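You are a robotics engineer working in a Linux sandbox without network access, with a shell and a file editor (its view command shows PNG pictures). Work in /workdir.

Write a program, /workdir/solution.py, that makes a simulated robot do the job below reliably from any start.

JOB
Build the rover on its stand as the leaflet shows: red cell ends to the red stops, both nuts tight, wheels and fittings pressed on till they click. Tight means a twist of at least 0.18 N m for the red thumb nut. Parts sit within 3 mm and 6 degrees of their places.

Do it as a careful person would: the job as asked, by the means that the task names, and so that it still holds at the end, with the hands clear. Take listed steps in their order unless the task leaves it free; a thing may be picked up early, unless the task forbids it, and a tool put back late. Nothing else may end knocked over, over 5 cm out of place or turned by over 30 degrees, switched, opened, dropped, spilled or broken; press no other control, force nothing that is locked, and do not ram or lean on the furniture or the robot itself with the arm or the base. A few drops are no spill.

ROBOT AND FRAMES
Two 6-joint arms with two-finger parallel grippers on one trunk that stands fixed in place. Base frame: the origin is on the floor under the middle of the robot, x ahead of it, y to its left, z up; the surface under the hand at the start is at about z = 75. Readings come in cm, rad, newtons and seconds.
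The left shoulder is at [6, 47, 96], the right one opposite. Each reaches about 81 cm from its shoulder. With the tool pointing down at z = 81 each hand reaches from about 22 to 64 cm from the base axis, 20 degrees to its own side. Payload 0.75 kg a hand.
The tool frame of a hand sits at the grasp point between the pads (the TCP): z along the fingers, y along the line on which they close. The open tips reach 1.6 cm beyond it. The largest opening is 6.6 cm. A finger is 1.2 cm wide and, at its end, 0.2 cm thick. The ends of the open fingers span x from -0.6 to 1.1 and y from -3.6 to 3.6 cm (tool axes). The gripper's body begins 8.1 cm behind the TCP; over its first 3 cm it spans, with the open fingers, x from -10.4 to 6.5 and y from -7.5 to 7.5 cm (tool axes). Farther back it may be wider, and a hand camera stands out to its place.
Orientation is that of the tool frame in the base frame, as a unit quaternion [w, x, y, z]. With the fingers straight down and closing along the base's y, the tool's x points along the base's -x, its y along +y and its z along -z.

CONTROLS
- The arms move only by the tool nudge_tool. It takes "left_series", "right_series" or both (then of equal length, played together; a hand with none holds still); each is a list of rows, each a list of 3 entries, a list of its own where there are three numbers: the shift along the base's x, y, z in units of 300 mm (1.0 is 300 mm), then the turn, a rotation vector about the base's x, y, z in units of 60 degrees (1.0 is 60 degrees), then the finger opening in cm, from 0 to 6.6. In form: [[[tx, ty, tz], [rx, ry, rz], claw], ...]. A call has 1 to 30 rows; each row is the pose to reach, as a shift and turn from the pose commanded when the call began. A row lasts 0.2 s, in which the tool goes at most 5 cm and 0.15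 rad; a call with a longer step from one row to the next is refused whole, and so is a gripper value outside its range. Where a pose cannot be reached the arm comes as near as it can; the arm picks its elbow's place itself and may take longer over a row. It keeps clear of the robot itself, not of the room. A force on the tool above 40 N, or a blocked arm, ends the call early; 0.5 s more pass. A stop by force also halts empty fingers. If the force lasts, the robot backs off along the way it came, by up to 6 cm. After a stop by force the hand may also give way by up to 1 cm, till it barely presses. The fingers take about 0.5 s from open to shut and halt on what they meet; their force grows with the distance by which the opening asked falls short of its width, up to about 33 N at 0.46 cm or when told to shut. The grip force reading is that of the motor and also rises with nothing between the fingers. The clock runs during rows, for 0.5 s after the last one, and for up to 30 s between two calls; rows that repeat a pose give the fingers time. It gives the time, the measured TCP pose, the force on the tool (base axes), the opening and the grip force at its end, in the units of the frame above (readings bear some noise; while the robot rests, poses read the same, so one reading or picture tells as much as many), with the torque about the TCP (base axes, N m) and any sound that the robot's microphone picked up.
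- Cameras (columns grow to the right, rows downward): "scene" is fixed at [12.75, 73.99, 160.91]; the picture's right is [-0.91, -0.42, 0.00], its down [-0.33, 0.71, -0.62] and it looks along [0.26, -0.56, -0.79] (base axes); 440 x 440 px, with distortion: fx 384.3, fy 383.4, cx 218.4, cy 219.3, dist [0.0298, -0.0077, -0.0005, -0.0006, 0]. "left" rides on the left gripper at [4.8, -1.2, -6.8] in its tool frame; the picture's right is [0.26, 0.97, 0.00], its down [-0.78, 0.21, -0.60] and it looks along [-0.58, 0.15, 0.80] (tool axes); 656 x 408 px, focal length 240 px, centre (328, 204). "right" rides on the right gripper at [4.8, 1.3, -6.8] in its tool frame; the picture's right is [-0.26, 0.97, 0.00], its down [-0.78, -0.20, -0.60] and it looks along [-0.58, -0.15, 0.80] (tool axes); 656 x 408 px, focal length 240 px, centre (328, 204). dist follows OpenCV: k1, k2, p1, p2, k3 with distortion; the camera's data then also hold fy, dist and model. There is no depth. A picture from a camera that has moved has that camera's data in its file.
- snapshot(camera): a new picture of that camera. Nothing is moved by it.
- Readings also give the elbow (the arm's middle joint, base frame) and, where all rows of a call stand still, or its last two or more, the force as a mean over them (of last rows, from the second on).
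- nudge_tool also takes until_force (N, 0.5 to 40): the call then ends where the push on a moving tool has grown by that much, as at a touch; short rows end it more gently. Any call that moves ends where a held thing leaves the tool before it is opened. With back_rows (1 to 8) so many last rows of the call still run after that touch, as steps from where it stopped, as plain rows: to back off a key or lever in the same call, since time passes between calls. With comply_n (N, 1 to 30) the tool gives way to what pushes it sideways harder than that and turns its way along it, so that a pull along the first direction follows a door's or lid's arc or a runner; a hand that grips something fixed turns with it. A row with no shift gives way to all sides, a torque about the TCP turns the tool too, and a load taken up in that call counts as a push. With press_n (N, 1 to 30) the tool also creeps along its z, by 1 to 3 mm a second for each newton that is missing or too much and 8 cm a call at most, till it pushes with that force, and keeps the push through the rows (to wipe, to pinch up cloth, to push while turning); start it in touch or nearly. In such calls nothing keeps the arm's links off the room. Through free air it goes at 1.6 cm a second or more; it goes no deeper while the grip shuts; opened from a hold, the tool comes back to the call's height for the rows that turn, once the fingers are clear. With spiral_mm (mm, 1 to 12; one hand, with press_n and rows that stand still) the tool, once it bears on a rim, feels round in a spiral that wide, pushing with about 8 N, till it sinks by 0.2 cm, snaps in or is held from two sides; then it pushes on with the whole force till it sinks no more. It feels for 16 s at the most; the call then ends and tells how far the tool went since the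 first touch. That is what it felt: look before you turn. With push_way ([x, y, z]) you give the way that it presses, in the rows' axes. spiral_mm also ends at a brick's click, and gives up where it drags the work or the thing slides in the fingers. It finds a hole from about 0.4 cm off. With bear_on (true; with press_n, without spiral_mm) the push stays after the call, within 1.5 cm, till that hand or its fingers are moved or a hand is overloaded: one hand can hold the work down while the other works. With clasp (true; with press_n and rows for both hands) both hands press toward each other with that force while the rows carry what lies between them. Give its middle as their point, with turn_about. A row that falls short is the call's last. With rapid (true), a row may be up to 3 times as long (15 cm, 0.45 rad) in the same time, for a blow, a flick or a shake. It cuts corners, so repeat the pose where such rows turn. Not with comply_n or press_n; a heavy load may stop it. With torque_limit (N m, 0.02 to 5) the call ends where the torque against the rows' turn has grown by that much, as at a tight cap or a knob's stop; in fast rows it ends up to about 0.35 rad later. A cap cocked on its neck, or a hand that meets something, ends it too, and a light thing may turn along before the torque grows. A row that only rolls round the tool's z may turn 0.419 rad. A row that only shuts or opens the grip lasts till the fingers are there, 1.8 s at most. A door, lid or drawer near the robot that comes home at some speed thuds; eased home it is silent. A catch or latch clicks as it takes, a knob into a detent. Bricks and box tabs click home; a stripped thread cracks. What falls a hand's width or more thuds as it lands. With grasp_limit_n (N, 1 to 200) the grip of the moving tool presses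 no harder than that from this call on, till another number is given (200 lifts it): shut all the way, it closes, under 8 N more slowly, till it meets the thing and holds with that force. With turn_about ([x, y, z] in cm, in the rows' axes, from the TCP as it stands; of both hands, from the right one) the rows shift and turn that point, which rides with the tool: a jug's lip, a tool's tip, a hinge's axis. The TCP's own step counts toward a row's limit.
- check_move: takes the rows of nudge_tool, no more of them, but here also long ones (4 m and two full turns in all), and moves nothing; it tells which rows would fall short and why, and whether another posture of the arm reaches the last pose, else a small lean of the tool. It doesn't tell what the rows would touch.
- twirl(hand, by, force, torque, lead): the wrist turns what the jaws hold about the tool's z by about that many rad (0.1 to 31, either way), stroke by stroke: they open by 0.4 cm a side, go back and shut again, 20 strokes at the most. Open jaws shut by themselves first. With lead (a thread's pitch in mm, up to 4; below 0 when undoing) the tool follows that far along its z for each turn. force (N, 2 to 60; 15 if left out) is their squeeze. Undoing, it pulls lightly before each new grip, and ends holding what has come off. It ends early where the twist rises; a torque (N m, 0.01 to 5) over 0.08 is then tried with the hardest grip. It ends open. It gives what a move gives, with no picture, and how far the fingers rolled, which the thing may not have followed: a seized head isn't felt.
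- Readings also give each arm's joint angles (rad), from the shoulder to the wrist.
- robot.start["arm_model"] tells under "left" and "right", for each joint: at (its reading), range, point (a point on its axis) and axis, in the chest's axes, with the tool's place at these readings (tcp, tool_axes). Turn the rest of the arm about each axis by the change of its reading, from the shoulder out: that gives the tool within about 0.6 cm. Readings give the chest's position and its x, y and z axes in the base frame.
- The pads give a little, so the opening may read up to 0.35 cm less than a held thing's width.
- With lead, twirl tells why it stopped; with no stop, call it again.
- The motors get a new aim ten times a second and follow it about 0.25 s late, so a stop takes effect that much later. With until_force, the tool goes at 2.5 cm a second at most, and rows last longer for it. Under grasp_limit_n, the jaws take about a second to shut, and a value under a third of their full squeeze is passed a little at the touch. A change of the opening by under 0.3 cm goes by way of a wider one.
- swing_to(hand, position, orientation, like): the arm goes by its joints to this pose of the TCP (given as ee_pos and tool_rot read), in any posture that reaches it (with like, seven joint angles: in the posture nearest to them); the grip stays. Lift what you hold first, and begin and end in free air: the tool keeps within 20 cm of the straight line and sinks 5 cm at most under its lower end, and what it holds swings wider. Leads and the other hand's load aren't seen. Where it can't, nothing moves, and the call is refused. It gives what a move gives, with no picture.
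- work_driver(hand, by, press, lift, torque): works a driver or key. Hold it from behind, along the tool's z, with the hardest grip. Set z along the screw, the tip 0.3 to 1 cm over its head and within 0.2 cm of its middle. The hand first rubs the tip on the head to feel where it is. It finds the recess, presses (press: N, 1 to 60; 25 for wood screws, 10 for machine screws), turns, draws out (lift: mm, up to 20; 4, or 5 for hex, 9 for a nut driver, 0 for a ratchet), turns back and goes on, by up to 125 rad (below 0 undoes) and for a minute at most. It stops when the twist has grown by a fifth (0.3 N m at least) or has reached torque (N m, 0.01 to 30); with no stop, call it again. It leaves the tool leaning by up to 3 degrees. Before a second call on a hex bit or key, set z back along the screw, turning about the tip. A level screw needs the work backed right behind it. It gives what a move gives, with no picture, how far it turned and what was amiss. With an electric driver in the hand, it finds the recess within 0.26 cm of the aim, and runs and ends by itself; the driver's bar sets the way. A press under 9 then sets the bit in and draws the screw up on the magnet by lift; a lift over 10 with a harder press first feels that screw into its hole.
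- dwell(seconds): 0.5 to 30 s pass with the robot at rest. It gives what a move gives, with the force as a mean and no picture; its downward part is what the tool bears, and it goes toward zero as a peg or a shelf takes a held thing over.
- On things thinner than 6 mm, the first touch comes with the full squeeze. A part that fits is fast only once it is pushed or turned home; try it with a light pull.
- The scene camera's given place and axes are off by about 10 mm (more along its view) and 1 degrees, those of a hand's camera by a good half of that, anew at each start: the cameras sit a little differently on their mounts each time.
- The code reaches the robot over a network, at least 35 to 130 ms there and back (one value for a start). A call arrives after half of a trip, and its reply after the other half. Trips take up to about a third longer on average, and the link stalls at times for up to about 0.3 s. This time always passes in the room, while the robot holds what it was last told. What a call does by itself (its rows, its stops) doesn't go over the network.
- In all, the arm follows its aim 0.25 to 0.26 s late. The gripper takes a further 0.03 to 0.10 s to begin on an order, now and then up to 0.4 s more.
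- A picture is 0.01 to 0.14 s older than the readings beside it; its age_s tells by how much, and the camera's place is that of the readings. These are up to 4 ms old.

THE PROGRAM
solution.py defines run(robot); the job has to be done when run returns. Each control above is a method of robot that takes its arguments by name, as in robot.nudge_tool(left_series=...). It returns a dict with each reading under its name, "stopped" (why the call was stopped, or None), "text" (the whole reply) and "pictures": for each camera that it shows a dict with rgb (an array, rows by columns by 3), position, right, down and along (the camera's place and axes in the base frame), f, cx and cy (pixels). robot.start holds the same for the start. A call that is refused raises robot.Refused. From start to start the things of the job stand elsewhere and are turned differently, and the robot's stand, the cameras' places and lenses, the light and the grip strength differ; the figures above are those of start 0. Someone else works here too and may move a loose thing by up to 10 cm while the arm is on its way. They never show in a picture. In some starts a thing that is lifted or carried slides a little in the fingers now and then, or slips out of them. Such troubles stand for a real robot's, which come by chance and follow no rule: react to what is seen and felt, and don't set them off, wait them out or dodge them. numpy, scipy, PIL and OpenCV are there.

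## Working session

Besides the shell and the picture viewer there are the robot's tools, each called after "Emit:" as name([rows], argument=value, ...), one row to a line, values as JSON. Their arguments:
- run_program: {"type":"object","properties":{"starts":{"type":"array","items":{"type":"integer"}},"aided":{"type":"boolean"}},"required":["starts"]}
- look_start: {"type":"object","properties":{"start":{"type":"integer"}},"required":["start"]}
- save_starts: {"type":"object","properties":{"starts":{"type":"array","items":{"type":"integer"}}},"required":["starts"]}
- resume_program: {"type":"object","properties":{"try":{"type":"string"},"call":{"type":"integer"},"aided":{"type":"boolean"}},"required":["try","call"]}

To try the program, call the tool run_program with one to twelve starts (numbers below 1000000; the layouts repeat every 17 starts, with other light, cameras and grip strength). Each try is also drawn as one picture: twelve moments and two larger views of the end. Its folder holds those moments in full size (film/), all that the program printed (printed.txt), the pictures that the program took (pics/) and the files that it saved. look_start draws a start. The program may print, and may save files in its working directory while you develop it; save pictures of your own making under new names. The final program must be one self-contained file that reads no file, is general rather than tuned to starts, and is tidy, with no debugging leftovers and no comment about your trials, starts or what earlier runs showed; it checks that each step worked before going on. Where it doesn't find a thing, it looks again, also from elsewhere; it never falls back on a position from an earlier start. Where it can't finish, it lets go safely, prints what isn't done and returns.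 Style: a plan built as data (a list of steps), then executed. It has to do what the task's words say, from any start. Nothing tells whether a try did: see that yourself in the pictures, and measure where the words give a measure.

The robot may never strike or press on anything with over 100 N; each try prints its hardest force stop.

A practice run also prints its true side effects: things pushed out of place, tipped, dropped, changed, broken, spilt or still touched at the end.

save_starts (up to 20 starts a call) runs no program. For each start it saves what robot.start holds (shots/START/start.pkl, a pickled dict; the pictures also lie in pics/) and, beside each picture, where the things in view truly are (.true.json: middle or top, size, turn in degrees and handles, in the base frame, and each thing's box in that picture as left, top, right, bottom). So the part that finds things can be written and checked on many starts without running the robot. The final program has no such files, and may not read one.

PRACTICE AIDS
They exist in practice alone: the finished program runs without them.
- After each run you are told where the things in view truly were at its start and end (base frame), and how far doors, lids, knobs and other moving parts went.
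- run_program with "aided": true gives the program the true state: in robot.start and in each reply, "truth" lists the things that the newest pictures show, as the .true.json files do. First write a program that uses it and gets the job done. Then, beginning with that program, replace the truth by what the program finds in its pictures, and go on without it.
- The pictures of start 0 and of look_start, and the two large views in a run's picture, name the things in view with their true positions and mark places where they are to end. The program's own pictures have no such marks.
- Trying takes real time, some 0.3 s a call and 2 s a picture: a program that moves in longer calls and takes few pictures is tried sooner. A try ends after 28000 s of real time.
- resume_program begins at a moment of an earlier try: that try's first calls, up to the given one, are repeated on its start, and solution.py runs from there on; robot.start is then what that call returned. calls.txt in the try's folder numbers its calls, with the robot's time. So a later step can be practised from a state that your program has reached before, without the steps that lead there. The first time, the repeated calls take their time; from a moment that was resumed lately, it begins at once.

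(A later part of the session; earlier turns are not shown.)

```bash
cd /workdir && python dev/show.py 032_start57 805:board. 805:board 807:board. 824:board. 824:board 809:board && cat src/c_vision.py
```

```text
# ---------------------------------------------------------------- seeing

class Lens:
    """A pinhole camera at some pose."""

    def __init__(self, camera, f=240.0, middle=(328, 328), shape=(656, 656)):
        self.camera, self.f, self.middle = camera, f, np.array(middle) - 0.5
        self.height, self.width = shape
        self.blockers = []

    def project(self, points):
        camera = self.camera.astype(points.dtype)
        local = (points - camera[:3, 3]) @ camera[:3, :3]
        return local[..., :2] * (self.f / np.maximum(local[..., 2:], 0.3)) + self.middle.astype(points.dtype)

    def rays(self, pixels):
        flat = (np.asarray(pixels, float) - self.middle) / self.f
        return unit(np.concatenate([flat, np.ones_like(flat[..., :1])], -1)) @ self.camera[:3, :3].T

    def inside(self, pixels, margin=2):
        u, v = pixels[..., 0], pixels[..., 1]
        return (u >= margin) & (v >= margin) & (u < self.width - margin) & (v < self.height - margin)


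class View(Lens):
    """One picture of a hand camera, with how well each pixel suits each material."""

    def __init__(self, picture, camera, gain=(1, 1, 1)):
        super().__init__(camera, float(picture["f"]), (picture["cx"], picture["cy"]), picture["rgb"].shape[:2])
        self.rgb = picture["rgb"] * np.float32(gain)
        self.soft = cv2.GaussianBlur(self.rgb, (0, 0), 0.7)
        hue, saturation, value = cv2.split(cv2.cvtColor(self.soft, cv2.COLOR_RGB2HSV))
        saturation = saturation * value / (value + 12)
        suits = [ramp(saturation, 0.6 * least, 1.1 * least)
                 * ramp(np.abs((hue - middle + 180) % 360 - 180), 1.5 * spread, 0.7 * spread)
                 for middle, spread, least in HUES.values()]
        grey = ramp(saturation, 0.45, 0.25)
        suits += [ramp(value, 105, 50), ramp(value, 150, 100), grey * ramp(value, 45, 95),
                  *[(0.3 + 0.7 * ramp(saturation, 0.65, 0.45)) * (0.3 + 0.7 * ramp(value, 25, 55))] * 2, np.ones_like(value), np.ones_like(value)]
        self.suits, self.mask = np.array(suits, np.float32), np.zeros(value.shape, bool)

    def spot(self, pixels):
        at = (pixels + 0.5).astype(np.int32)
        return at[..., 1].clip(0, self.height - 1), at[..., 0].clip(0, self.width - 1)

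    def suit(self, materials, pixels):
        return self.suits[(materials, *self.spot(pixels))]

    def block(self, solids):
        """Notes the hand's own parts, which hide some of the picture."""
        self.blockers = solids
        coarse = np.stack(np.meshgrid(np.arange(2, self.width, 4), np.arange(2, self.height, 4)), -1)
        mask = cast(solids, self.camera[:3, 3], self.rays(coarse.reshape(-1, 2)))[1] >= 0
        mask = cv2.dilate(mask.reshape(coarse.shape[:2]).astype(np.uint8), np.ones((3, 3), np.uint8))
        self.mask = cv2.resize(mask, (self.width, self.height), interpolation=cv2.INTER_NEAREST) > 0

    def cover(self, solids):
        """A mask of the pixels that some solids take up."""
        mask = np.zeros(self.mask.shape, np.uint8)
        for solid in solids:
            if ((solid.corners - self.camera[:3, 3]) @ self.camera[:3, 2]).min() > 1:
                cv2.fillConvexPoly(mask, cv2.convexHull(np.int32(self.project(solid.corners).round())), 1)
        return mask > 0

    def open(self, pixels):
        return self.inside(pixels) & ~self.mask[self.spot(pixels)]

    def colours(self, pixels):
        pixels = pixels.astype(np.float32)
        return cv2.remap(self.rgb, pixels[..., 0], pixels[..., 1], cv2.INTER_LINEAR, borderMode=cv2.BORDER_REPLICATE)

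    def edges(self):
        """For a narrow and a wide tolerance and eight directions, how clear an edge runs near each pixel."""
        dx, dy = (cv2.Sobel(self.soft, -1, *order) / 8 for order in ((1, 0), (0, 1)))
        xx, yy, xy = (dx * dx).sum(2), (dy * dy).sum(2), (dx * dy).sum(2)
        along = np.arctan2(2 * xy, xx - yy) / 2 + PI / 2
        contrast = (xx + yy) / (3.5 + 0.05 * cv2.erode(self.soft.max(2), np.ones((3, 3)))) ** 2
        strength = contrast / (1 + contrast) * ramp((xx + yy) / cv2.dilate(xx + yy + 1, np.ones((3, 3))), 0.4, 0.8)
        narrow, wide, disc = [], [], cv2.getStructuringElement(cv2.MORPH_ELLIPSE, (5, 5))
        for k in range(8):
            fitting = (strength * ramp(np.abs(wrap(2 * along - k * PI / 4)), 1.15, 0.55)).astype(np.float32)
            narrow.append(cv2.blur(cv2.dilate(fitting, disc), (3, 3)))
            wide.append(cv2.blur(cv2.dilate(narrow[-1], disc), (5, 5)))
        maps = np.array([narrow, wide])
        return maps - 0.6 * maps.min(1, keepdims=True)


class Outline:
    """Points on those edges of some solids that a view should show, and what lies on their two sides."""

    def __init__(self, view, solids, others=(), spacing=4.0, most=500):
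        eye = view.camera[:3, 3]
        lines = [s.outlines(eye) for s in solids] + [h.outlines(eye, True) for s in solids for h in s.holes]
        owners = list(range(len(solids))) + [i for i, s in enumerate(solids) for _ in s.holes]
        owner = np.repeat(owners, [len(a) for a in lines])
        lines = np.concatenate(lines)
        ends = view.project(lines)
        lengths = np.minimum(np.linalg.norm(ends[:, 1] - ends[:, 0], axis=1), 500)
        total = np.cumsum(lengths)
        marks = np.arange(1, total[-1], max(np.clip(total[-1] / 120, 1.5, spacing), total[-1] / (3 * most)))
        line = np.searchsorted(total, marks)
        share = ((total[line] - marks) / lengths[line])[:, None]
        points = lines[line, 0] * share + lines[line, 1] * (1 - share)
        pixels = view.project(points)
        keep = view.inside(pixels, 3) & ((points - eye) @ view.camera[:3, 2] > 1)
        points, pixels, line = points[keep], pixels[keep], line[keep]
        tangent = unit(lines[line, 1] - lines[line, 0])
        along = unit(view.project(points + 0.01 * tangent) - pixels)
        normal = along[:, ::-1] * [1, -1]
        scene = list(solids) + list(others) + view.blockers
        rays = view.rays(np.concatenate([pixels - 1.2 * normal, pixels + 1.2 * normal, pixels]))
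        depth, index, facing = (a.reshape(3, len(points), *a.shape[1:]) for a in cast(scene, eye, rays))
        distance = np.linalg.norm(points - eye, axis=1)
        slack = 0.1 + 0.025 * distance
        material = np.array([CODE[s.material] for s in scene] + [OPEN])[index[:2]]
        for hole in (hole for solid in solids for hole in solid.holes):
            material[hole.distance(eye + rays[:2 * len(points)] * np.minimum(depth[:2], 999).reshape(-1, 1)).reshape(2, -1) < 0.001] = CODE[hole.material]
        front = depth[:2] < distance + slack
        shown = (depth[2] > distance - 0.05) & (depth[:2] > distance - slack).all(0)
        shown &= (front & (index[:2] >= 0) & (index[:2] < len(solids))).any(0)
        unlike = material[0] != material[1]
        crease = ((facing[0] * facing[1]).sum(1) < 0.8) | (front[0] != front[1])
        dark = np.isin(material, (CODE["black"], CODE["slate"])).all(0)
        keep = shown & (unlike | crease) & ~dark & (material != CODE["faint"]).all(0)
        if len(scene) > len(solids):
            fringe = view.rays(np.concatenate([pixels - 3.5 * normal, pixels + 3.5 * normal]))
            keep &= (cast(scene[len(solids):], eye, fringe)[0].reshape(2, -1) > distance - 2 * slack).all(0)
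        self.view, self.count = view, int(keep.sum())
        self.points, self.pixels, self.normal = points[keep], pixels[keep], normal[keep]
        self.tangent, self.share, self.line, self.owner = tangent[keep], share, line[keep], owner[line[keep]]
        self.material = material[:, keep]
        self.weight = np.where(unlike[keep], 1.0, 0.4)
        self.blur = np.hypot(1, 0.04 * view.f / distance[keep, None])

    def slopes(self, origin):
        """How many pixels each point moves across its edge for a small step of the body about origin."""
        axes, eye = self.view.camera[:3, :3], self.view.camera[:3, 3]
        local = (self.points - eye) @ axes
        across = (self.normal * local[:, :2]).sum(1) / local[:, 2]
        gradient = (np.c_[self.normal, -across] * (self.view.f / local[:, 2:])) @ axes.T
        return np.c_[gradient, np.cross(self.points - origin, gradient)]

    def evidence(self, reach):
        """Strength (0 to 1) and exact offset of the picture's edges at each whole pixel across the outline."""
        offsets = np.arange(-reach - 2, reach + 3)
        spots = self.pixels[:, None] + offsets[:, None] * self.normal[:, None]
        along = (self.normal[:, ::-1] * [1, -1])[:, None]
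        rows = [self.view.colours(spots + k * along) for k in (-1.2, 0, 1.2)]
        colours = sum(rows) / 3
        change = np.linalg.norm(colours[:, 2:] - colours[:, :-2], axis=2) / 2
        sideways = np.linalg.norm(rows[2] - rows[0], axis=2)[:, 2:-2] / 2.4
        before, here, after = change[:, :-2], change[:, 1:-1], change[:, 2:]
        peak = (here >= before) & (here > after)
        exact = offsets[2:-2] + peak * 0.5 * (before - after) / np.minimum(before - 2 * here + after, -1e-3)
        light = np.minimum(colours[:, :-4].max(2), colours[:, 4:].max(2))
        contrast = (here / (3.5 + 0.05 * light)) ** 2
        strength = peak * contrast / (1 + contrast) * ramp(sideways / (here + 1e-3), 0.9, 0.4)
        first, second = (self.view.suit(material[:, None], spots) for material in self.material)
        polarity = first[:, :-4] - first[:, 4:] + second[:, 4:] - second[:, :-4]
        needed = (DISTINCT[self.material].max(0) * (self.material[0] != self.material[1]))[:, None]
        strength *= (0.2 + 0.8 * first[:, :-4]) * (0.2 + 0.8 * second[:, 4:]) * (1 - needed * ramp(polarity, 0.35, 0))
        return strength * self.view.inside(spots[:, 2:-2], 1), exact


class Fit:
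    """A pose found in pictures: score is the share of the outline that was seen where it should be."""

    def __init__(self, where, score=0.0, count=0, information=None):
        self.pose, self.score, self.count = where, score, count
        self.information = np.zeros((6, 6)) if information is None else information


def spread(place, angle):
    """A covariance of a step from its standard deviations in cm and degrees."""
    return np.diag(np.r_[np.ones(3) * place, np.ones(3) * angle * DEG] ** 2)


def match(strength, exact, predicted, width):
    """Soft choice of an edge for each outline point: its weight and its offset."""
    chance = strength * np.exp(-0.5 * ((exact - predicted[:, None]) / width) ** 2)
    total = chance.sum(1)
    return total / (total + 0.12), (chance * exact).sum(1) / (total + 1e-9), chance.max(1)


def agreement(matched, weight, normal):
    """The share of an outline that is matched, with extra weight on the direction in which it is least so."""
    angles = np.arange(6) * PI / 6
    facing = weight[:, None] * (normal @ np.array([np.cos(angles), np.sin(angles)])) ** 6
    mean = matched @ weight / weight.sum()
    return 0.65 * mean + 0.35 * ((matched @ facing + mean) / (facing.sum(0) + 2)).min()


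def fit(views, solids, guess, covariance, others=(), rounds=3, tries=1500, riders=()):
    """Fits a body's edges to the pictures, from a guess of known covariance; others and riders may hide them."""
    random = np.random.default_rng(0)
    prior, where, result = np.linalg.inv(covariance), guess, Fit(guess)
    root = np.linalg.cholesky(covariance)
    for number in range(rounds):
        body = placed(solids, where)
        outlines = [o for o in (Outline(view, body, [*others, *placed(riders, where)]) for view in views) if o.count > 3]
        if sum(o.count for o in outlines) < 12:
            return Fit(guess)
        slopes = np.concatenate([o.slopes(where[:3, 3]) for o in outlines])
        weight, normal, blur = (np.concatenate(a) for a in zip(*((o.weight, o.normal, o.blur) for o in outlines)))
        doubt = np.sqrt(((slopes @ root) ** 2).sum(1).mean())
        reach = int(np.clip(2.5 * doubt * 0.45 ** number, 4, 26))
        strength, exact = (np.concatenate(a) for a in zip(*(o.evidence(reach) for o in outlines)))
        so_far = step_between(guess, where)
        trust = min(1.0, 60 / weight.sum())
        starts, widths = [np.zeros(6)], (2.0, 1.4, 1.0, 0.8, 0.7, 0.7)
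        if reach > 4 and tries:
            draws = random.normal(size=(tries, 6)) * random.choice([0.5, 1, 1.3], (tries, 1)) @ root.T * 0.45 ** number
            width = max(1.5, reach / 8)
            table = cv2.GaussianBlur(np.pad(strength, ((0, 0), (8, 8))), (17, 1), width) * width * 2.5
            table = np.minimum(table, 1) * weight[:, None]
            some = random.permutation(len(weight))[:150]
            column = np.rint(draws @ slopes[some].T).astype(int).clip(-reach - 8, reach + 8) + reach + 8
            starts += list(draws[np.argsort(-table[some, column].sum(1))[:6 if number == 0 else 2]])
            widths = (1.5 * width, 1.5 * width, width) + widths
        best = None
        for step in starts:
            for width in widths:
                sure, offset, _ = match(strength, exact, slopes @ step, np.maximum(width, 0.7 * blur))
                weighted = slopes * (sure * weight * trust / (0.5 * width) ** 2)[:, None]
                information = weighted.T @ slopes
                step = np.linalg.solve(information + prior, weighted.T @ offset - prior @ so_far)
            score = agreement(match(strength, exact, slopes @ step, blur)[2], weight, normal)
            merit = score - 0.004 * (step + so_far) @ prior @ (step + so_far)
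            if best is None or merit > best[0]:
                best = merit, score, step, information
        where = moved(where, best[2])
        result = Fit(where, best[1], len(weight), best[3])
        if number and np.abs(slopes @ best[2]).max() < 0.7:
            break
    return result


def exposure(view, kind, where, others=()):
    """Pixels and materials of some points that are in sight on a thing, and what share of it that is."""
    some = kind.sample
    points, materials = carry(where, kind.points[some]), kind.materials[some]
    eye = view.camera[:3, 3]
    facing = ((kind.normals[some] @ where[:3, :3].T) * unit(eye - points)).sum(1) > 0.2
    points, materials = points[facing], materials[facing]
    pixels, rays, distance = view.project(points), unit(points - eye), np.linalg.norm(points - eye, axis=1)
    outer = (cast(placed(kind.solids, where), eye, rays)[0] > distance - 0.05) & (materials != CODE["faint"])
    seen = outer & view.inside(pixels) & (rays @ view.camera[:3, 2] > 0.3)
    seen &= cast(list(others) + view.blockers, eye, rays)[0] > distance - 0.05
    return pixels[seen], materials[seen], seen.sum() / max(outer.sum(), 1)


def filling(view, kind, where, others=()):
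    """How well the picture's colours suit a thing at some pose, and what share of it is in sight."""
    pixels, materials, share = exposure(view, kind, where, others)
    suits = view.suit(materials, pixels)
    shares = [(suits[materials == m].mean(), np.sqrt((materials == m).sum())) for m in np.unique(materials)]
    fill = np.exp(sum(np.log(0.1 + 0.9 * a) * b for a, b in shares) / sum(b for _, b in shares)) if shares else 0.5
    return fill, share


@functools.cache
def template(kind, rest, bearing, slant):
    """Forty edge points, their directions, and forty coloured points of a resting thing seen from some side."""
    body, lying = placed(kind.solids, kind.rests[rest]), kind.rests[rest]
    camera = pose(carry(lying, kind.middle)) @ rot_z(bearing * PI / 12) @ rot_y((slant + 0.5) * PI / 12) @ shift(z=30) @ DOWN
    random, eye = np.random.default_rng(0), camera[:3, 3]
    outline = Outline(Lens(camera), body, spacing=1.5)
    weight = outline.weight * np.where((outline.material == OPEN).any(0), 2, 1)
    edge = random.permutation(np.searchsorted(np.cumsum(weight), (np.arange(40) + 0.5) / 40 * weight.sum()))
    some = random.permutation(len(kind.points))[:900]
    points, materials = carry(lying, kind.points[some]), kind.materials[some]
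    facing = -(unit(points - eye) * (kind.normals[some] @ lying[:3, :3].T)).sum(1)
    seen = (cast(body, eye, unit(points - eye))[0] > np.linalg.norm(points - eye, axis=1) - 0.03) & (facing > 0.25)
    weight = seen * facing / np.sqrt(np.bincount(materials, seen)[materials] + 1)
    spot = random.choice(len(points), 40, p=weight / weight.sum())
    return np.float32([outline.points[edge], outline.tangent[edge], points[spot]]), materials[spot]


def scan(view, kind, rest, wanted, taken, most):
    """Poses at which a picture suggests a thing lying in a given way; wanted places only, and not on taken pixels."""
    lying, eye = kind.rests[rest], view.camera[:3, 3]
    middle, pitch = carry(lying, kind.middle), np.clip(kind.size / 9, 0.35, 0.9)
    cells = np.stack(np.meshgrid(np.arange(*AREA[0], pitch), np.arange(*AREA[1], pitch),
                                 TABLE + kind.raised + middle[2]), -1).reshape(-1, 3)
    cells = cells[view.inside(view.project(cells)) & (np.linalg.norm(cells - eye, axis=1) < 50)
                  & ((cells - eye) @ view.camera[:3, 2] > 3)]
    nearby = cv2.dilate(view.suits[kind.key] * ~view.mask, np.ones((15, 15)))
    busy = cv2.blur(view.edges[0].max(0) * ~view.mask, (41, 41))
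    spots = view.spot(view.project(cells))
    cells = cells[(nearby[spots] > 0.5) & (busy[spots] > (0.08 if kind.size < 5 else 0)) & ~taken[spots] & wanted(cells)]
    if not len(cells):
        return []
    yaws = np.zeros(1) if kind.round and abs(lying[2, 2]) > 0.99 else np.arange(0, 2 * PI, PI / (18 if kind.size > 4.5 else 12))
    cell, yaw = (a.ravel() for a in np.meshgrid(np.arange(len(cells)), yaws))
    back = eye - cells
    slant = np.minimum(np.arccos(unit(back)[:, 2]) // (PI / 12), 5).astype(int)[cell]
    bearing = np.rint((np.arctan2(back[:, 1], back[:, 0])[cell] - yaw) / (PI / 12)).astype(int) % 24
    sides, side = np.unique(slant * 24 + bearing, return_inverse=True)
    shapes, materials = (np.array(a) for a in zip(*(template(kind, rest, k % 24, k // 24) for k in sides.tolist())))
    shapes = shapes - np.float32([middle, 0 * middle, middle])[:, None]
    for count, kept in ((10, 6000), (40, 1500)):
        own = shapes[side, :, :count]
        c, s = np.float32([np.cos(yaw), np.sin(yaw)])[..., None, None]
        own = np.stack([c * own[..., 0] - s * own[..., 1], s * own[..., 0] + c * own[..., 1], own[..., 2]], -1)
        centres = np.float32(cells[cell, None])
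        pixels, colour = view.project(centres + own[:, 0]), view.project(centres + own[:, 2])
        run = view.project(centres + own[:, 0] + 0.1 * own[:, 1]) - pixels
        way = np.rint(np.arctan2(run[..., 1], run[..., 0]) / (PI / 8)).astype(int) % 8
        score = np.where(view.open(pixels), view.edges[(int(kind.size > 5), way, *view.spot(pixels))], 0.4).mean(1)
        suits = np.where(taken[view.spot(colour)], 0.3, view.suit(materials[side, :count], colour))
        score *= np.where(view.open(colour), suits, 0.6).mean(1)
        best = np.argsort(-score)[:kept]
        cell, yaw, side, score = cell[best], yaw[best], side[best], score[best]
    found = []
    while len(found) < most and score.max() > 0.25:
        i = score.argmax()
        found.append(pose(cells[cell[i]]) @ rot_z(yaw[i]) @ pose(-middle) @ lying)
        score[(np.linalg.norm(cells[cell] - cells[cell[i]], axis=1) < 0.5 * kind.size)
              & (np.abs(wrap(2 * (yaw - yaw[i]))) < 1.2)] = 0
    return found
```

View /workdir/v.png

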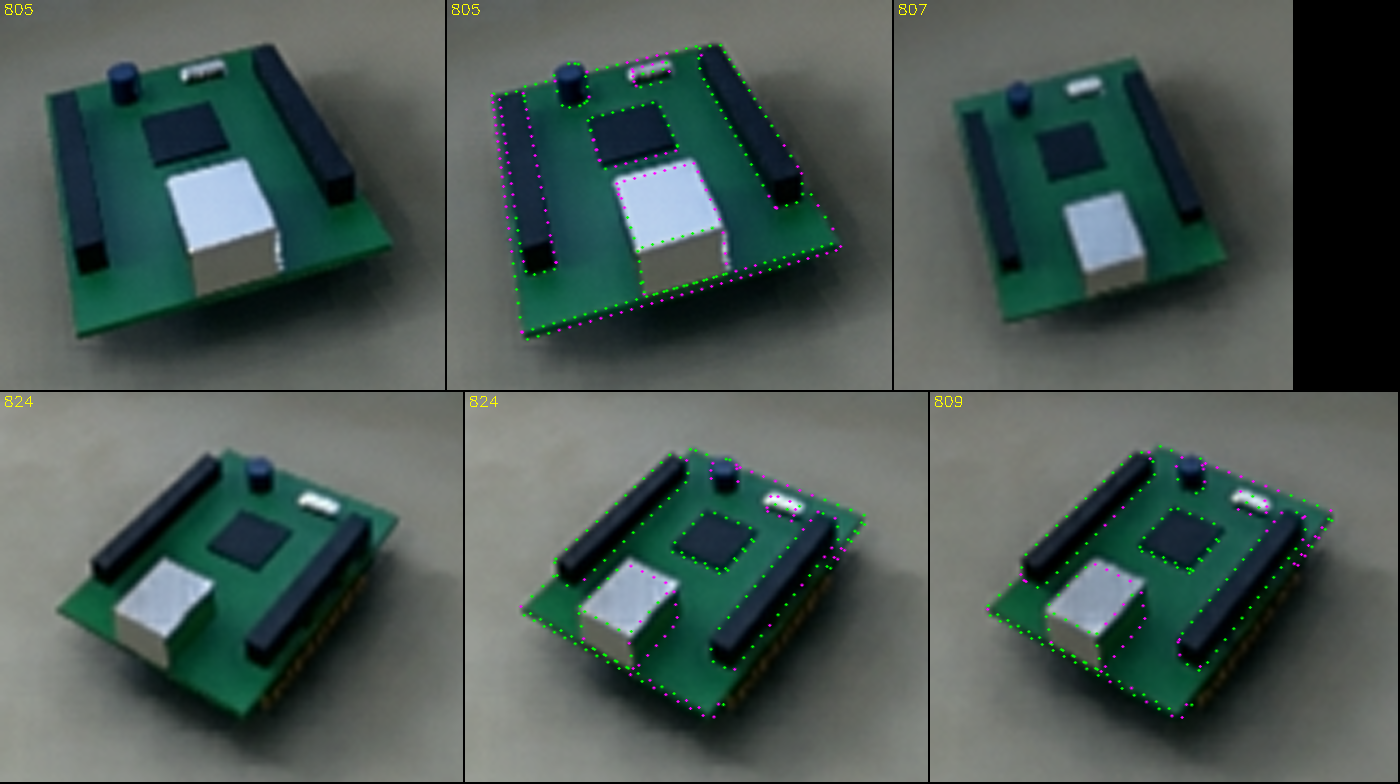

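```bash
cd /workdir && sed -n 75,390p src/e_world.py; grep -n "HUES\|DISTINCT\|^CODE\|^MATERIALS" -A2 src/a_geometry.py src/b_parts.py | head -30
```

```text
    def attach(self, parent, noise):
        """Lets the frame ride on another from now on; the noise is in base axes."""
        outer = np.eye(4) if parent is None else parent.pose
        axes = both(outer).T
        self.filter.rewrite(self.slot, axes @ self.doubt(parent)[0], axes @ noise @ axes.T)
        self.parent, self.local = parent, inv(outer) @ self.pose

    def loosen(self, noise):
        """Lets the frame have moved by some amount, given in base axes."""
        axes = np.eye(6) if self.parent is None else both(self.parent.pose).T
        self.filter.covariance[self.slot, self.slot] += axes @ noise @ axes.T

    def reset(self, parent, local, covariance):
        self.parent, self.local = parent, local
        self.filter.rewrite(self.slot, np.zeros((6, len(self.filter.covariance))), covariance)

    def measure(self, other, found, guess, covariance, floor):
        """Takes in a fit, made from a guess with that covariance, whose own error is at least floor."""
        pull = found.information @ step_between(self.pose, found.pose) + np.linalg.solve(covariance, step_between(guess, found.pose))
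        damping = np.linalg.inv(np.eye(6) + found.information @ floor)
        self.filter.correct(self.doubt(other)[0], damping @ found.information, damping @ pull)

    def confine(self, where, covariance):
        """Takes in that the frame's parent holds it near some pose."""
        self.measure(self.parent, Fit(where, information=np.linalg.inv(covariance)), where, covariance, 0 * covariance)


class ToolFrame(Frame):
    """The true pose of a tool: its reading, corrected for the joints' offsets and a small local error."""

    OFFSETS, WOBBLE = np.eye(6) * (1.7 * DEG) ** 2, spread(0.08, 0.25)

    def __init__(self, estimator, linkage):
        self.filter, self.linkage, self.parent = estimator, linkage, None
        self.offsets, self.wobble, self.joints, self.read, self.local = np.zeros(6), np.zeros(6), None, None, None
        self.slot = estimator.enrol(self, np.kron(np.diag([1, 0]), self.OFFSETS) + np.kron(np.diag([0, 1]), self.WOBBLE))

    def take(self, joints, place):
        if self.joints is not None:
            travel = np.abs(joints - self.joints).max()
            kept = np.exp(-travel / 0.5 - 0.02 * (travel > 0.0025))
            slopes = np.zeros((6, len(self.filter.covariance)))
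            slot = slice(self.slot.start + 6, self.slot.stop)
            slopes[:, slot] = kept * np.eye(6)
            self.filter.rewrite(slot, slopes, (1 - kept ** 2) * self.WOBBLE)
            self.wobble = kept * self.wobble
        self.read = pose(place, self.linkage.tool(joints)[:3, :3])
        exact = self.linkage.joints(self.read)
        self.joints = exact if np.abs(exact - joints).max() < 0.01 else joints
        self.adjust(np.zeros(12))

    def adjust(self, change):
        self.offsets, self.wobble = self.offsets + change[:6], self.wobble + change[6:]
        if self.joints is not None:
            bent = self.linkage.tool(self.joints + self.offsets) @ inv(self.linkage.tool(self.joints))
            self.local = moved(bent @ self.read, self.wobble)

    def joints_for(self, tools):
        """The joint readings at which the tool truly has some poses."""
        tools = np.array(tools)
        tools[..., :3, 3] -= self.wobble[:3]
        tools[..., :3, :3] = turn(-self.wobble[3:]) @ tools[..., :3, :3]
        return self.linkage.joints(tools) - self.offsets

    def pose_at(self, joints):
        return moved(self.linkage.tool(joints + self.offsets), self.wobble)

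    def slopes(self, about):
        out = np.zeros((6, len(self.filter.covariance)))
        out[:, self.slot] = lever(about - self.local[:3, 3]) @ np.c_[self.linkage.jacobian(self.joints + self.offsets), np.eye(6)]
        return out


class Thing(Frame):
    def __init__(self, estimator, kind):
        super().__init__(estimator, None, np.eye(4), np.eye(6))
        self.kind, self.credit, self.seen_in = kind, 0.0, None
        self.taken_from, self.lost, self.fitted = None, False, False

    @property
    def middle(self):
        return carry(self.pose, self.kind.middle)

    def solids(self):
        return placed(self.kind.solids, self.pose)

    def spin(self, toward):
        """Turns the frame as near to some pose as the thing's symmetry allows."""
        own = inv(self.pose) @ toward
        angle = np.arctan2(own[1, 0] - own[0, 1], own[0, 0] + own[1, 1])
        self.local = self.local @ rot_z(angle if self.kind.round else PI * round(angle / PI))

    def might_be(self, where, seen_from):
        offset = carry(where, self.kind.middle) - self.middle
        covariance = self.doubt(seen_from, self.middle)[1][:3, :3] + 0.4 ** 2 * np.eye(3)
        axes = [2] if self.kind.round else [0, 1, 2]
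        alike = (np.abs if self.kind is STAND else np.array)((where[:3, axes] * self.pose[:3, axes]).sum(0))
        return offset @ np.linalg.solve(covariance, offset) < 16 and alike.min() > 0.9


class Candidate:
    """A fit of some kind of thing in one view."""

    def __init__(self, quality, found, guess, covariance, camera):
        self.quality, self.found, self.guess, self.covariance, self.camera = quality, found, guess, covariance, camera

    def seen_from(self, camera):
        """Fit, guess and covariance for a newer estimate of the camera's pose."""
        since = camera @ inv(self.camera)
        axes, old = both(since), self.found
        found = Fit(since @ old.pose, old.score, old.count, axes @ old.information @ axes.T)
        return found, since @ self.guess, axes @ self.covariance @ axes.T


def camera_of(picture):
    axes = np.array([picture[name] for name in ("right", "down", "along")]).T
    return pose(picture["position"], Rotation.from_matrix(axes).as_matrix())


class Eye:
    """A hand's tool frame and the camera that rides on it."""

    MOUNT = spread([0.35, 0.3, 0.6], 0.45)

    def __init__(self, estimator, side, reply):
        self.side, self.linkage = side, Linkage(side)
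        self.tool = ToolFrame(estimator, self.linkage)
        self.take(reply)
        self.mount = inv(self.tool.read) @ camera_of(reply["pictures"][side])
        self.lens = Frame(estimator, self.tool, self.mount, self.MOUNT)
        self.greys, self.calibrations = [], 0

    def take(self, reply):
        self.tool.take(np.delete(reply[self.side + "_joint angles"], 2), reply[self.side + "_ee_pos"])
        self.gap = reply[self.side + "_finger_gap"]

    def aim(self, view):
        """Gives a view the newest estimate of where it was taken from."""
        view.camera = self.lens.pose
        view.blockers = placed(fingers(self.gap) + knuckles(self.gap), self.tool.pose)

    def view(self, picture):
        read = camera_of(picture) @ inv(self.mount)
        self.tool.take(self.linkage.joints(read), read[:3, 3])
        pixels = picture["rgb"][::4, ::4].reshape(-1, 3).astype(float)
        pale = pixels[(pixels.max(1) > 70) & (pixels.min(1) > 0.65 * pixels.max(1))]
        if len(pale) > 500 and len(self.greys) < 12:
            self.greys.append(np.median(pale, 0))
        view = View(picture, self.lens.pose, GREY / np.median(self.greys or [GREY], 0))
        self.aim(view)
        view.block(view.blockers)
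        return view

    def calibrate(self, view):
        """Finds the camera's place on the hand from the outline of the fingers."""
        view.camera, view.blockers = self.lens.pose, []
        tool = self.tool.pose
        covariance = 1.5 * self.tool.doubt(self.lens)[1] + spread(0.03, 0.1)
        ends = fingers(self.gap, (TIP[2], -2.2))
        guesses = [moved(tool, np.linalg.cholesky(covariance) @ offset)
                   for offset in np.random.default_rng(0).normal(size=(4, 6)) * [[0], [.7], [.7], [.7]]]
        found, guess = max(((fit([view], ends, guess, covariance, rounds=4, riders=fingers(self.gap, (-2.2, -6))), guess)
                            for guess in guesses), key=lambda pair: pair[0].score)
        if found.score > 0.62:
            self.tool.measure(self.lens, found, guess, covariance, spread([0.04, 0.03, 0.08], 0.4))
        self.aim(view)
        view.block(view.blockers)
        return found.score


def sight_errors(camera, kind, where, quality):
    """The least error of a thing's pose as found in one picture."""
    middle = carry(where, kind.middle)
    way = middle - camera[:3, 3]
    across = 0.3 * norm(way) / 240 / min(quality, 1) ** 2.5
    floor = spread(across, 1.5 * across / kind.size / DEG)
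    floor[:3, :3] += np.outer(way, way) * (across / kind.size) ** 2
    arm = lever(where[:3, 3] - middle)
    return arm @ floor @ arm.T


class World:
    """The things that were found, and how pictures bear on them."""

    def __init__(self):
        self.filter, self.things, self.hints, self.chart = Filter(), [], [], Chart()

    def of(self, kind):
        return [thing for thing in self.things if thing.kind is kind]

    def riders(self, base):
        """The parts that are fitted on a thing, or on one another upon it."""
        direct = [thing for thing in self.things if thing.parent is base]
        return direct + [rider for thing in direct for rider in self.riders(thing)]

    def in_front(self, view, middle, size, without=(), seen_in=None):
        """The solids of the things that may hide a ball; with seen_in, only of things seen in that view."""
        eye, out = view.camera[:3, 3], []
        way, distance = unit(middle - eye), norm(middle - eye)
        for thing in self.things:
            offset = thing.middle - eye
            along = offset @ way
            if thing not in without and seen_in in (None, thing.seen_in) and along - thing.kind.size < distance + size \
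                    and norm(offset - along * way) < thing.kind.size + size * max(along, 0) / distance + 0.5:
                out += thing.solids()
        return out

    def observe(self, eye, view, thing, slack=None, least=0.62):
        """Measures a thing where it is believed to be: True if seen, False if not there, None if out of sight."""
        eye.aim(view)
        kind, where = thing.kind, thing.pose
        if (thing.middle - view.camera[:3, 3]) @ view.camera[:3, 2] < 1:
            return None
        riders = self.riders(thing) if kind is not STAND else []
        load = [solid for rider in riders for solid in placed(rider.kind.solids, inv(where) @ rider.pose)]
        others = self.in_front(view, thing.middle, kind.size, [thing, *riders])
        share = filling(view, kind, where, others)[1]
        covariance = 3 * thing.doubt(eye.lens)[1] + spread(0.04, 0.4) + (0 if slack is None else slack)
        sideways = view.camera[:3, :2].T @ thing.doubt(eye.lens, thing.middle)[1][:3, :3] @ view.camera[:3, :2]
        vague = np.sqrt(np.trace(sideways)) > 0.05 * norm(thing.middle - view.camera[:3, 3])
        if share < min(0.15, 1 / kind.size) or vague and not isinstance(thing.parent, ToolFrame):
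            return None
        found = fit([view], kind.solids + load, where, covariance, others)
        quality = found.score * filling(view, kind, found.pose, others + placed(load, found.pose))[0] / kind.clarity
        self.last = found, quality, share
        if found.count < 16 or quality < least:
            return False if share > 0.5 else None
        if slack is not None:
            thing.loosen(slack)
        thing.measure(eye.lens, found, where, covariance, sight_errors(view.camera, kind, where, quality * share ** 0.3))
        thing.credit, thing.seen_in = thing.credit + quality * share, view
        return True

    def check_ends(self, eye, view, thing):
        """Turns a thing end for end if the picture suits that better."""
        eye.aim(view)
        kind, covariance = thing.kind, spread(0.25, 3)
        others, found = self.in_front(view, thing.middle, kind.size, [thing]), []
        for guess in [thing.pose] + kind.twins(thing.pose):
            result = fit([view], kind.solids, guess, covariance, others)
            quality = result.score * filling(view, kind, result.pose, others)[0] / kind.clarity
            found.append(Candidate(quality, result, guess, covariance, view.camera))
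        if found[-1].quality > found[0].quality + 0.04:
            self.adopt(eye, view, thing, found[-1], True)

    def candidates(self, eye, view, kind, rests, wanted, without=None):
        """Fits of a kind of thing that lies somewhere in view, the likeliest first."""
        eye.aim(view)
        out, camera = [], view.camera[:3, 3]
        taken = view.cover([s for thing in self.things if thing.seen_in is view for s in thing.solids()])
        for rest in rests:
            guesses = scan(view, kind, rest, wanted, taken, 2 + kind.count)
            for guess in guesses + [other for guess in guesses[:kind.count + 1] for other in kind.twins(guess)]:
                middle = carry(guess, kind.middle)
                others = self.in_front(view, middle, kind.size, [without], view)
                if filling(view, kind, guess, others)[1] < 0.4:
                    continue
                own = eye.lens.doubt(None, middle)[1]
                way = (middle - camera) / (camera[2] - middle[2]) * np.sqrt(own[2, 2] + 0.3)
                covariance = spread(0.3 + 0.03 * kind.size, (2.5, 2.5, 7))
                covariance[:3, :3] += np.outer(way, way)
                covariance[3:5, 3:5] += own[3:5, 3:5]
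                arm = lever(guess[:3, 3] - middle)
                covariance = arm @ covariance @ arm.T
                for depth in (0, -1.2, 1.2) if norm(way) * kind.size > 8 else (0,):
                    start = pose(depth * way) @ guess
                    found = fit([view], kind.solids, start, covariance, others, rounds=4, tries=2500)
                    fill, share = filling(view, kind, found.pose, others)
                    if found.count >= 20 and share > (0.5 if kind.size > 8 else 0.65):
                        quality = found.score * fill / kind.clarity * min(1, 0.5 + 0.7 * share)
                        out.append((quality + 0.08 * (rest == 0), Candidate(quality, found, start, covariance, view.camera)))
        return [candidate for _, candidate in sorted(out, key=lambda entry: -entry[0])]

    def overlapping(self, kind, where):
        """The known things that fill some of the room which such a thing would take."""
        apart = [norm(thing.middle - carry(where, kind.middle)) for thing in self.things]
        return [thing for thing, distance in zip(self.things, apart) if distance < 1.7 or distance < thing.kind.size + kind.size
                and (thing.kind.hull.distance(carry(inv(thing.pose) @ where, kind.coarse)) < 0.3).mean() > 0.3]

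    def adopt(self, eye, view, thing, candidate, afresh):
        """Measures a thing by a candidate; afresh forgets all but that it lies on the table or on a tray."""
        eye.aim(view)
        found, guess, covariance = candidate.seen_from(view.camera)
        kind = thing.kind
        if afresh:
            height, lean = kind.flatness
            rest = max(kind.rests, key=lambda rest: rest[2, :3] @ guess[2, :3])
            level = pose(carry(found.pose, kind.middle), turn_onto(found.pose[:3, :3] @ rest[2, :3], UP) @ found.pose[:3, :3])
            level[2, 3] = TABLE + kind.raised + carry(rest, kind.middle)[2]
            thing.reset(None, level @ pose(-kind.middle), spread((20, 20, height), (lean, lean, 40)))
            thing.credit = 0
        elif kind.round or kind is STAND:
            thing.spin(found.pose)
        floor = sight_errors(view.camera, kind, found.pose, 0.85 * candidate.quality)
        thing.measure(eye.lens, found, guess, covariance, floor)
        thing.credit, thing.seen_in = thing.credit + candidate.quality, view

    def discover(self, eye, view, kind, rests):
        """Takes in the things of a kind that a view shows and that weren't yet seen in it."""
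        for candidate in self.candidates(eye, view, kind, rests, lambda cells: cells[:, 0] > 0):
            eye.aim(view)
            where = candidate.seen_from(view.camera)[0].pose
            rivals = self.overlapping(kind, where)
            if any(rival.seen_in is view for rival in rivals):
                continue
            if candidate.quality < 0.76:
                if candidate.quality > 0.4:
                    self.hints.append((candidate.quality, kind, where))
                continue
            same = [thing for thing in self.of(kind) if thing.seen_in is not view and thing.might_be(where, eye.lens)]
            if len(same) == 1:
                self.adopt(eye, view, same[0], candidate, False)
            elif not same and all(rival.credit < candidate.quality * (3 if rival.kind is kind else 1) for rival in rivals):
                self.things = [thing for thing in self.things if thing not in rivals] + [Thing(self.filter, kind)]
                self.adopt(eye, view, self.things[-1], candidate, True)
src/a_geometry.py:121:HUES = {"orange": (18, 11, 0.5), "red": (1, 11, 0.35), "blue": (214, 18, 0.35), "teal": (172, 14, 0.35),
src/a_geometry.py-122-        "green": (138, 25, 0.25), "yellow": (44, 11, 0.4), "wood": (33, 10, 0.3)}
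src/a_geometry.py-123-GREY = np.array([139.0, 138.0, 130.0])
src/a_geometry.py:124:MATERIALS = list(HUES) + ["black", "slate", "white", "metal", "steel", "faint", "open"]
src/a_geometry.py:125:CODE = {name: i for i, name in enumerate(MATERIALS)}
src/a_geometry.py-126-OPEN = CODE["open"]
src/a_geometry.py-127-# How surely a material differs from whatever lies behind it.
src/a_geometry.py:128:DISTINCT = np.array([0.8] * len(HUES) + [0.7, 0.3] + [0.0] * 5)
src/a_geometry.py-129-
src/a_geometry.py-130-
```

```bash
cd /workdir && cat dev/redo.py | head -30; cat src/e_zchart.py; cat src/d_robot.py; ls runs/032_start64; python dev/show.py 032_start64 461. 470. 476. 482.
```

```text
# helpers: load a saved state, redo fits on recorded pictures
exec(open('/workdir/dev/show.py').read().split("if __name__")[0])
class Unp(pickle.Unpickler):
    def persistent_load(s,p): return {'kind':lambda:KINDS[p[1]],'grip':lambda:GRIPS[KINDS[p[1][0]]][p[1][1]],'robot':lambda:None,'none':lambda:None,'class':lambda:globals()[p[1]]}[p[0]]()
def state(run,c): return Unp(open(f'/workdir/runs/{run}/state_{c}.pkl','rb')).load()
def fits(run): return pickle.load(open(f'/workdir/runs/{run}/fits.pkl','rb'))
def fitted(run,c,name): v=getview(run,c); return [v.camera@f[3] for f in fits(run) if f[0]==v.call and f[1]==name][-1]


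class Chart:
    """The table from above, in cells of 1 cm: where it is bare, and where the leaflet's easel stands."""

    CELLS = np.stack(np.meshgrid(np.arange(*AREA[0]), np.arange(*AREA[1]), TABLE, indexing="ij"), -1)[:, :, 0]

    def __init__(self):
        self.bare, self.paper = np.zeros(self.CELLS.shape[:2], bool), np.zeros(self.CELLS.shape[:2])
        self.easel = np.zeros((0, 3))

    def cell(self, points):
        at = np.rint(points[..., :2] - self.CELLS[0, 0, :2]).astype(int).clip(0, np.array(self.bare.shape) - 1)
        return at[..., 0], at[..., 1]

    def add(self, view):
        pixels, offsets = view.project(self.CELLS), self.CELLS - view.camera[:3, 3]
        spots, distance = view.spot(pixels), np.linalg.norm(offsets, axis=2)
        seen = view.open(pixels) & (offsets @ view.camera[:3, 2] > 3)
        colours = view.soft[spots]
        pale = (colours.min(2) > 0.75 * colours.max(2)) & (colours.max(2) > 70)
        calm = cv2.blur(view.edges[0].max(0), (5, 5))[spots] < 0.12
        self.bare |= seen & pale & calm & (distance < 42)
        warmth = (colours[..., 0] - colours[..., 1]) / (colours.max(2) + 20)
        self.paper += seen * (ramp(warmth, 0.01, 0.04) * (2 - calm) - pale * calm) * ramp(distance, 70, 30)

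    def find_easel(self):
        """Puts points on the sheet whose foot has paper behind it and none before or beside it."""
        paper, best = np.tanh(self.paper), (-np.inf, None)
        along, across = (a.ravel() for a in np.meshgrid(np.arange(-23.5, 24), np.arange(-3.5, 5)))
        inside = np.where((np.abs(along) < 20.5) & (across > 0), 1, -1)
        feet = self.CELLS[(self.CELLS[..., 0] > 58) & (np.abs(self.CELLS[..., 1] - 20) < 25)]
        for yaw in np.arange(-28, 29, 2) * DEG:
            scores = paper[self.cell(feet[:, None] + carry(rot_z(yaw), np.c_[across, along, 0 * along]))] @ inside
            best = max(best, (scores.max(), pose(feet[scores.argmax()]) @ rot_z(yaw)), key=lambda entry: entry[0])
        self.easel = carry(best[1], [(0.25 * z - 1, y, z) for z in range(32) for y in range(-22, 23)])

    def room(self):
        """For each cell, how far it is to the nearest one that isn't bare."""
        return cv2.distanceTransform(np.pad(self.bare, 1).astype(np.uint8), cv2.DIST_L2, 5)[1:-1, 1:-1]

    def grazing(self, tool, gap):
        """The cost of the hand's body hanging low over rims, holders and other clutter."""
        corners = carry(tool, hand_shape(round(gap, 1))[1][16:])
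        return 3 * (ramp(corners[:, 2] - TABLE, 2.6, 1.2) * (self.room()[self.cell(corners)] < 1.5)).max()


# ---------------------------------------------------------------- the robot's build

LOWEST = np.array([-3.054, -1.815, 0.035, -3.054, -1.833, -3.054])
HIGHEST = np.array([3.054, 1.222, 3.107, 3.054, 2.199, 3.054])
SPARE = np.array([0.1, 0.025, 0.1, 0.1, 0.1, 0.1])
UPPER_ARM, FOREARM, WRIST = np.array([5.955, 0, 30.0]), 30.0, 19.97
CRANK = np.arctan2(UPPER_ARM[0], UPPER_ARM[2])
WIDEST, TIP = 6.6, np.array([0.28, 0, 1.6])
DOWN = np.diag([-1.0, 1, -1, 1])


class Linkage:
    """The joints of one arm."""

    def __init__(self, side):
        self.sign = -1 if side == "left" else 1
        self.shoulder = np.array([6, -47.0 * self.sign, 96])

    def frames(self, q):
        """The frames of the six joints and of the tool."""
        s = self.sign
        out = [pose(self.shoulder) @ rot_z(s * q[0])]
        for link in (rot_y(q[1]), pose(UPPER_ARM) @ rot_y(q[2]), shift(z=FOREARM) @ rot_z(s * q[3]),
                     rot_y(q[4]), rot_z(s * q[5]), shift(z=WRIST)):
            out.append(out[-1] @ link)
        return np.array(out)

    def tool(self, q):
        return self.frames(q)[6]

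    def jacobian(self, q):
        frames = self.frames(q)
        axes = frames[np.arange(6), :3, [2, 1, 1, 2, 1, 2]] * np.array([self.sign, 1, 1, self.sign, 1, self.sign])[:, None]
        return np.r_[np.cross(axes, frames[6, :3, 3] - frames[:6, :3, 3]).T, axes.T]

    def joints(self, tools):
        """Joint angles for one or many tool poses; the elbow is straight for those out of reach."""
        wrist = tools[..., :3, 3] - WRIST * tools[..., :3, 2] - self.shoulder
        swing, out, up = np.arctan2(wrist[..., 1], wrist[..., 0]), np.hypot(wrist[..., 0], wrist[..., 1]), wrist[..., 2]
        upper = norm(UPPER_ARM)
        elbow = np.arccos(np.clip((out ** 2 + up ** 2 - upper ** 2 - FOREARM ** 2) / (2 * upper * FOREARM), -1, 1))
        lift = np.arctan2(out, up) - np.arctan2(FOREARM * np.sin(elbow), upper + FOREARM * np.cos(elbow))
        c, s, cp, sp = np.cos(swing), np.sin(swing), np.cos(lift + elbow), np.sin(lift + elbow)
        forearm = np.stack([np.stack(row, -1) for row in ((c * cp, s * cp, -sp), (-s, c, 0 * c), (c * sp, s * sp, cp))], -2)
        hand = forearm @ tools[..., :3, :3]
        return np.stack([self.sign * swing, lift - CRANK, elbow + CRANK,
                         self.sign * np.arctan2(hand[..., 1, 2], hand[..., 0, 2]),
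                         np.arccos(np.clip(hand[..., 2, 2], -1, 1)),
                         self.sign * np.arctan2(hand[..., 2, 1], -hand[..., 2, 0])], -1)


def strain(q):
    """How awkward postures are; infinite near a joint's stop, a straight elbow or wrist, or the robot's chest."""
    room = (np.minimum(q - LOWEST, HIGHEST - q) - SPARE).min(-1)
    elbow, wrist = q[..., 2] - CRANK, q[..., 4]
    ahead = np.cos(q[..., 0]) * (norm(UPPER_ARM) * np.sin(q[..., 1] + CRANK) + FOREARM * np.sin(q[..., 1] + q[..., 2]))
    cost = 2 * ramp(elbow, 0.9, 0.3) ** 2 + 2.5 * ramp(wrist, 0.7, 0.13) ** 4 + ramp(room, 0.3, 0) ** 2 + ramp(ahead, 19, 15.5)
    return np.where((room > 0) & (elbow > 0.3) & (wrist > 0.13) & (ahead > 15.5), cost, np.inf)


def finger(side, gap, zs):
    """The piece of a finger between two heights along the tool."""
    corners = []
    for z in zs:
        back = TIP[2] - z
        corners += [(x, side * (gap / 2 + y), z) for x in (-0.22 - 0.359 * back, 0.79 + 0.193 * back)
                    for y in (0.098 * back, 0.1 + 0.456 * back)]
    return Solid(corners, "black")


def fingers(gap, zs=(TIP[2], -4.6)):
    return [finger(s, gap, zs) for s in SIGNS]


def knuckles(gap):
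    return [box((-3.2, 2.5), (s * (gap / 2 + 0.4), s * (gap / 2 + 3.1)), (-8.1, -4.4), "black") for s in SIGNS]


# Crossbar, counterpart of the camera, camera and wrist.
HAND_BODY = [box((-3.2, 3.0), (-7.5, 7.5), (-12, -8.1), "black"), box((-10.4, -3), (-2.4, 2.4), (-13.3, -8.1), "black"),
             box((3, 6.5), (-2.7, 2.7), (-10, -5.4), "black"), box((-4, 4), (-4, 4), (-23, -12), "black")]
calls.txt
film
film.png
fits.pkl
log.txt
pics
printed.txt
replies.pkl
solution.py
state_0.pkl
state_113.pkl
state_143.pkl
state_171.pkl
state_198.pkl
state_22.pkl
state_261.pkl
state_288.pkl
state_319.pkl
state_344.pkl
state_456.pkl
state_53.pkl
state_83.pkl
views.pkl
```

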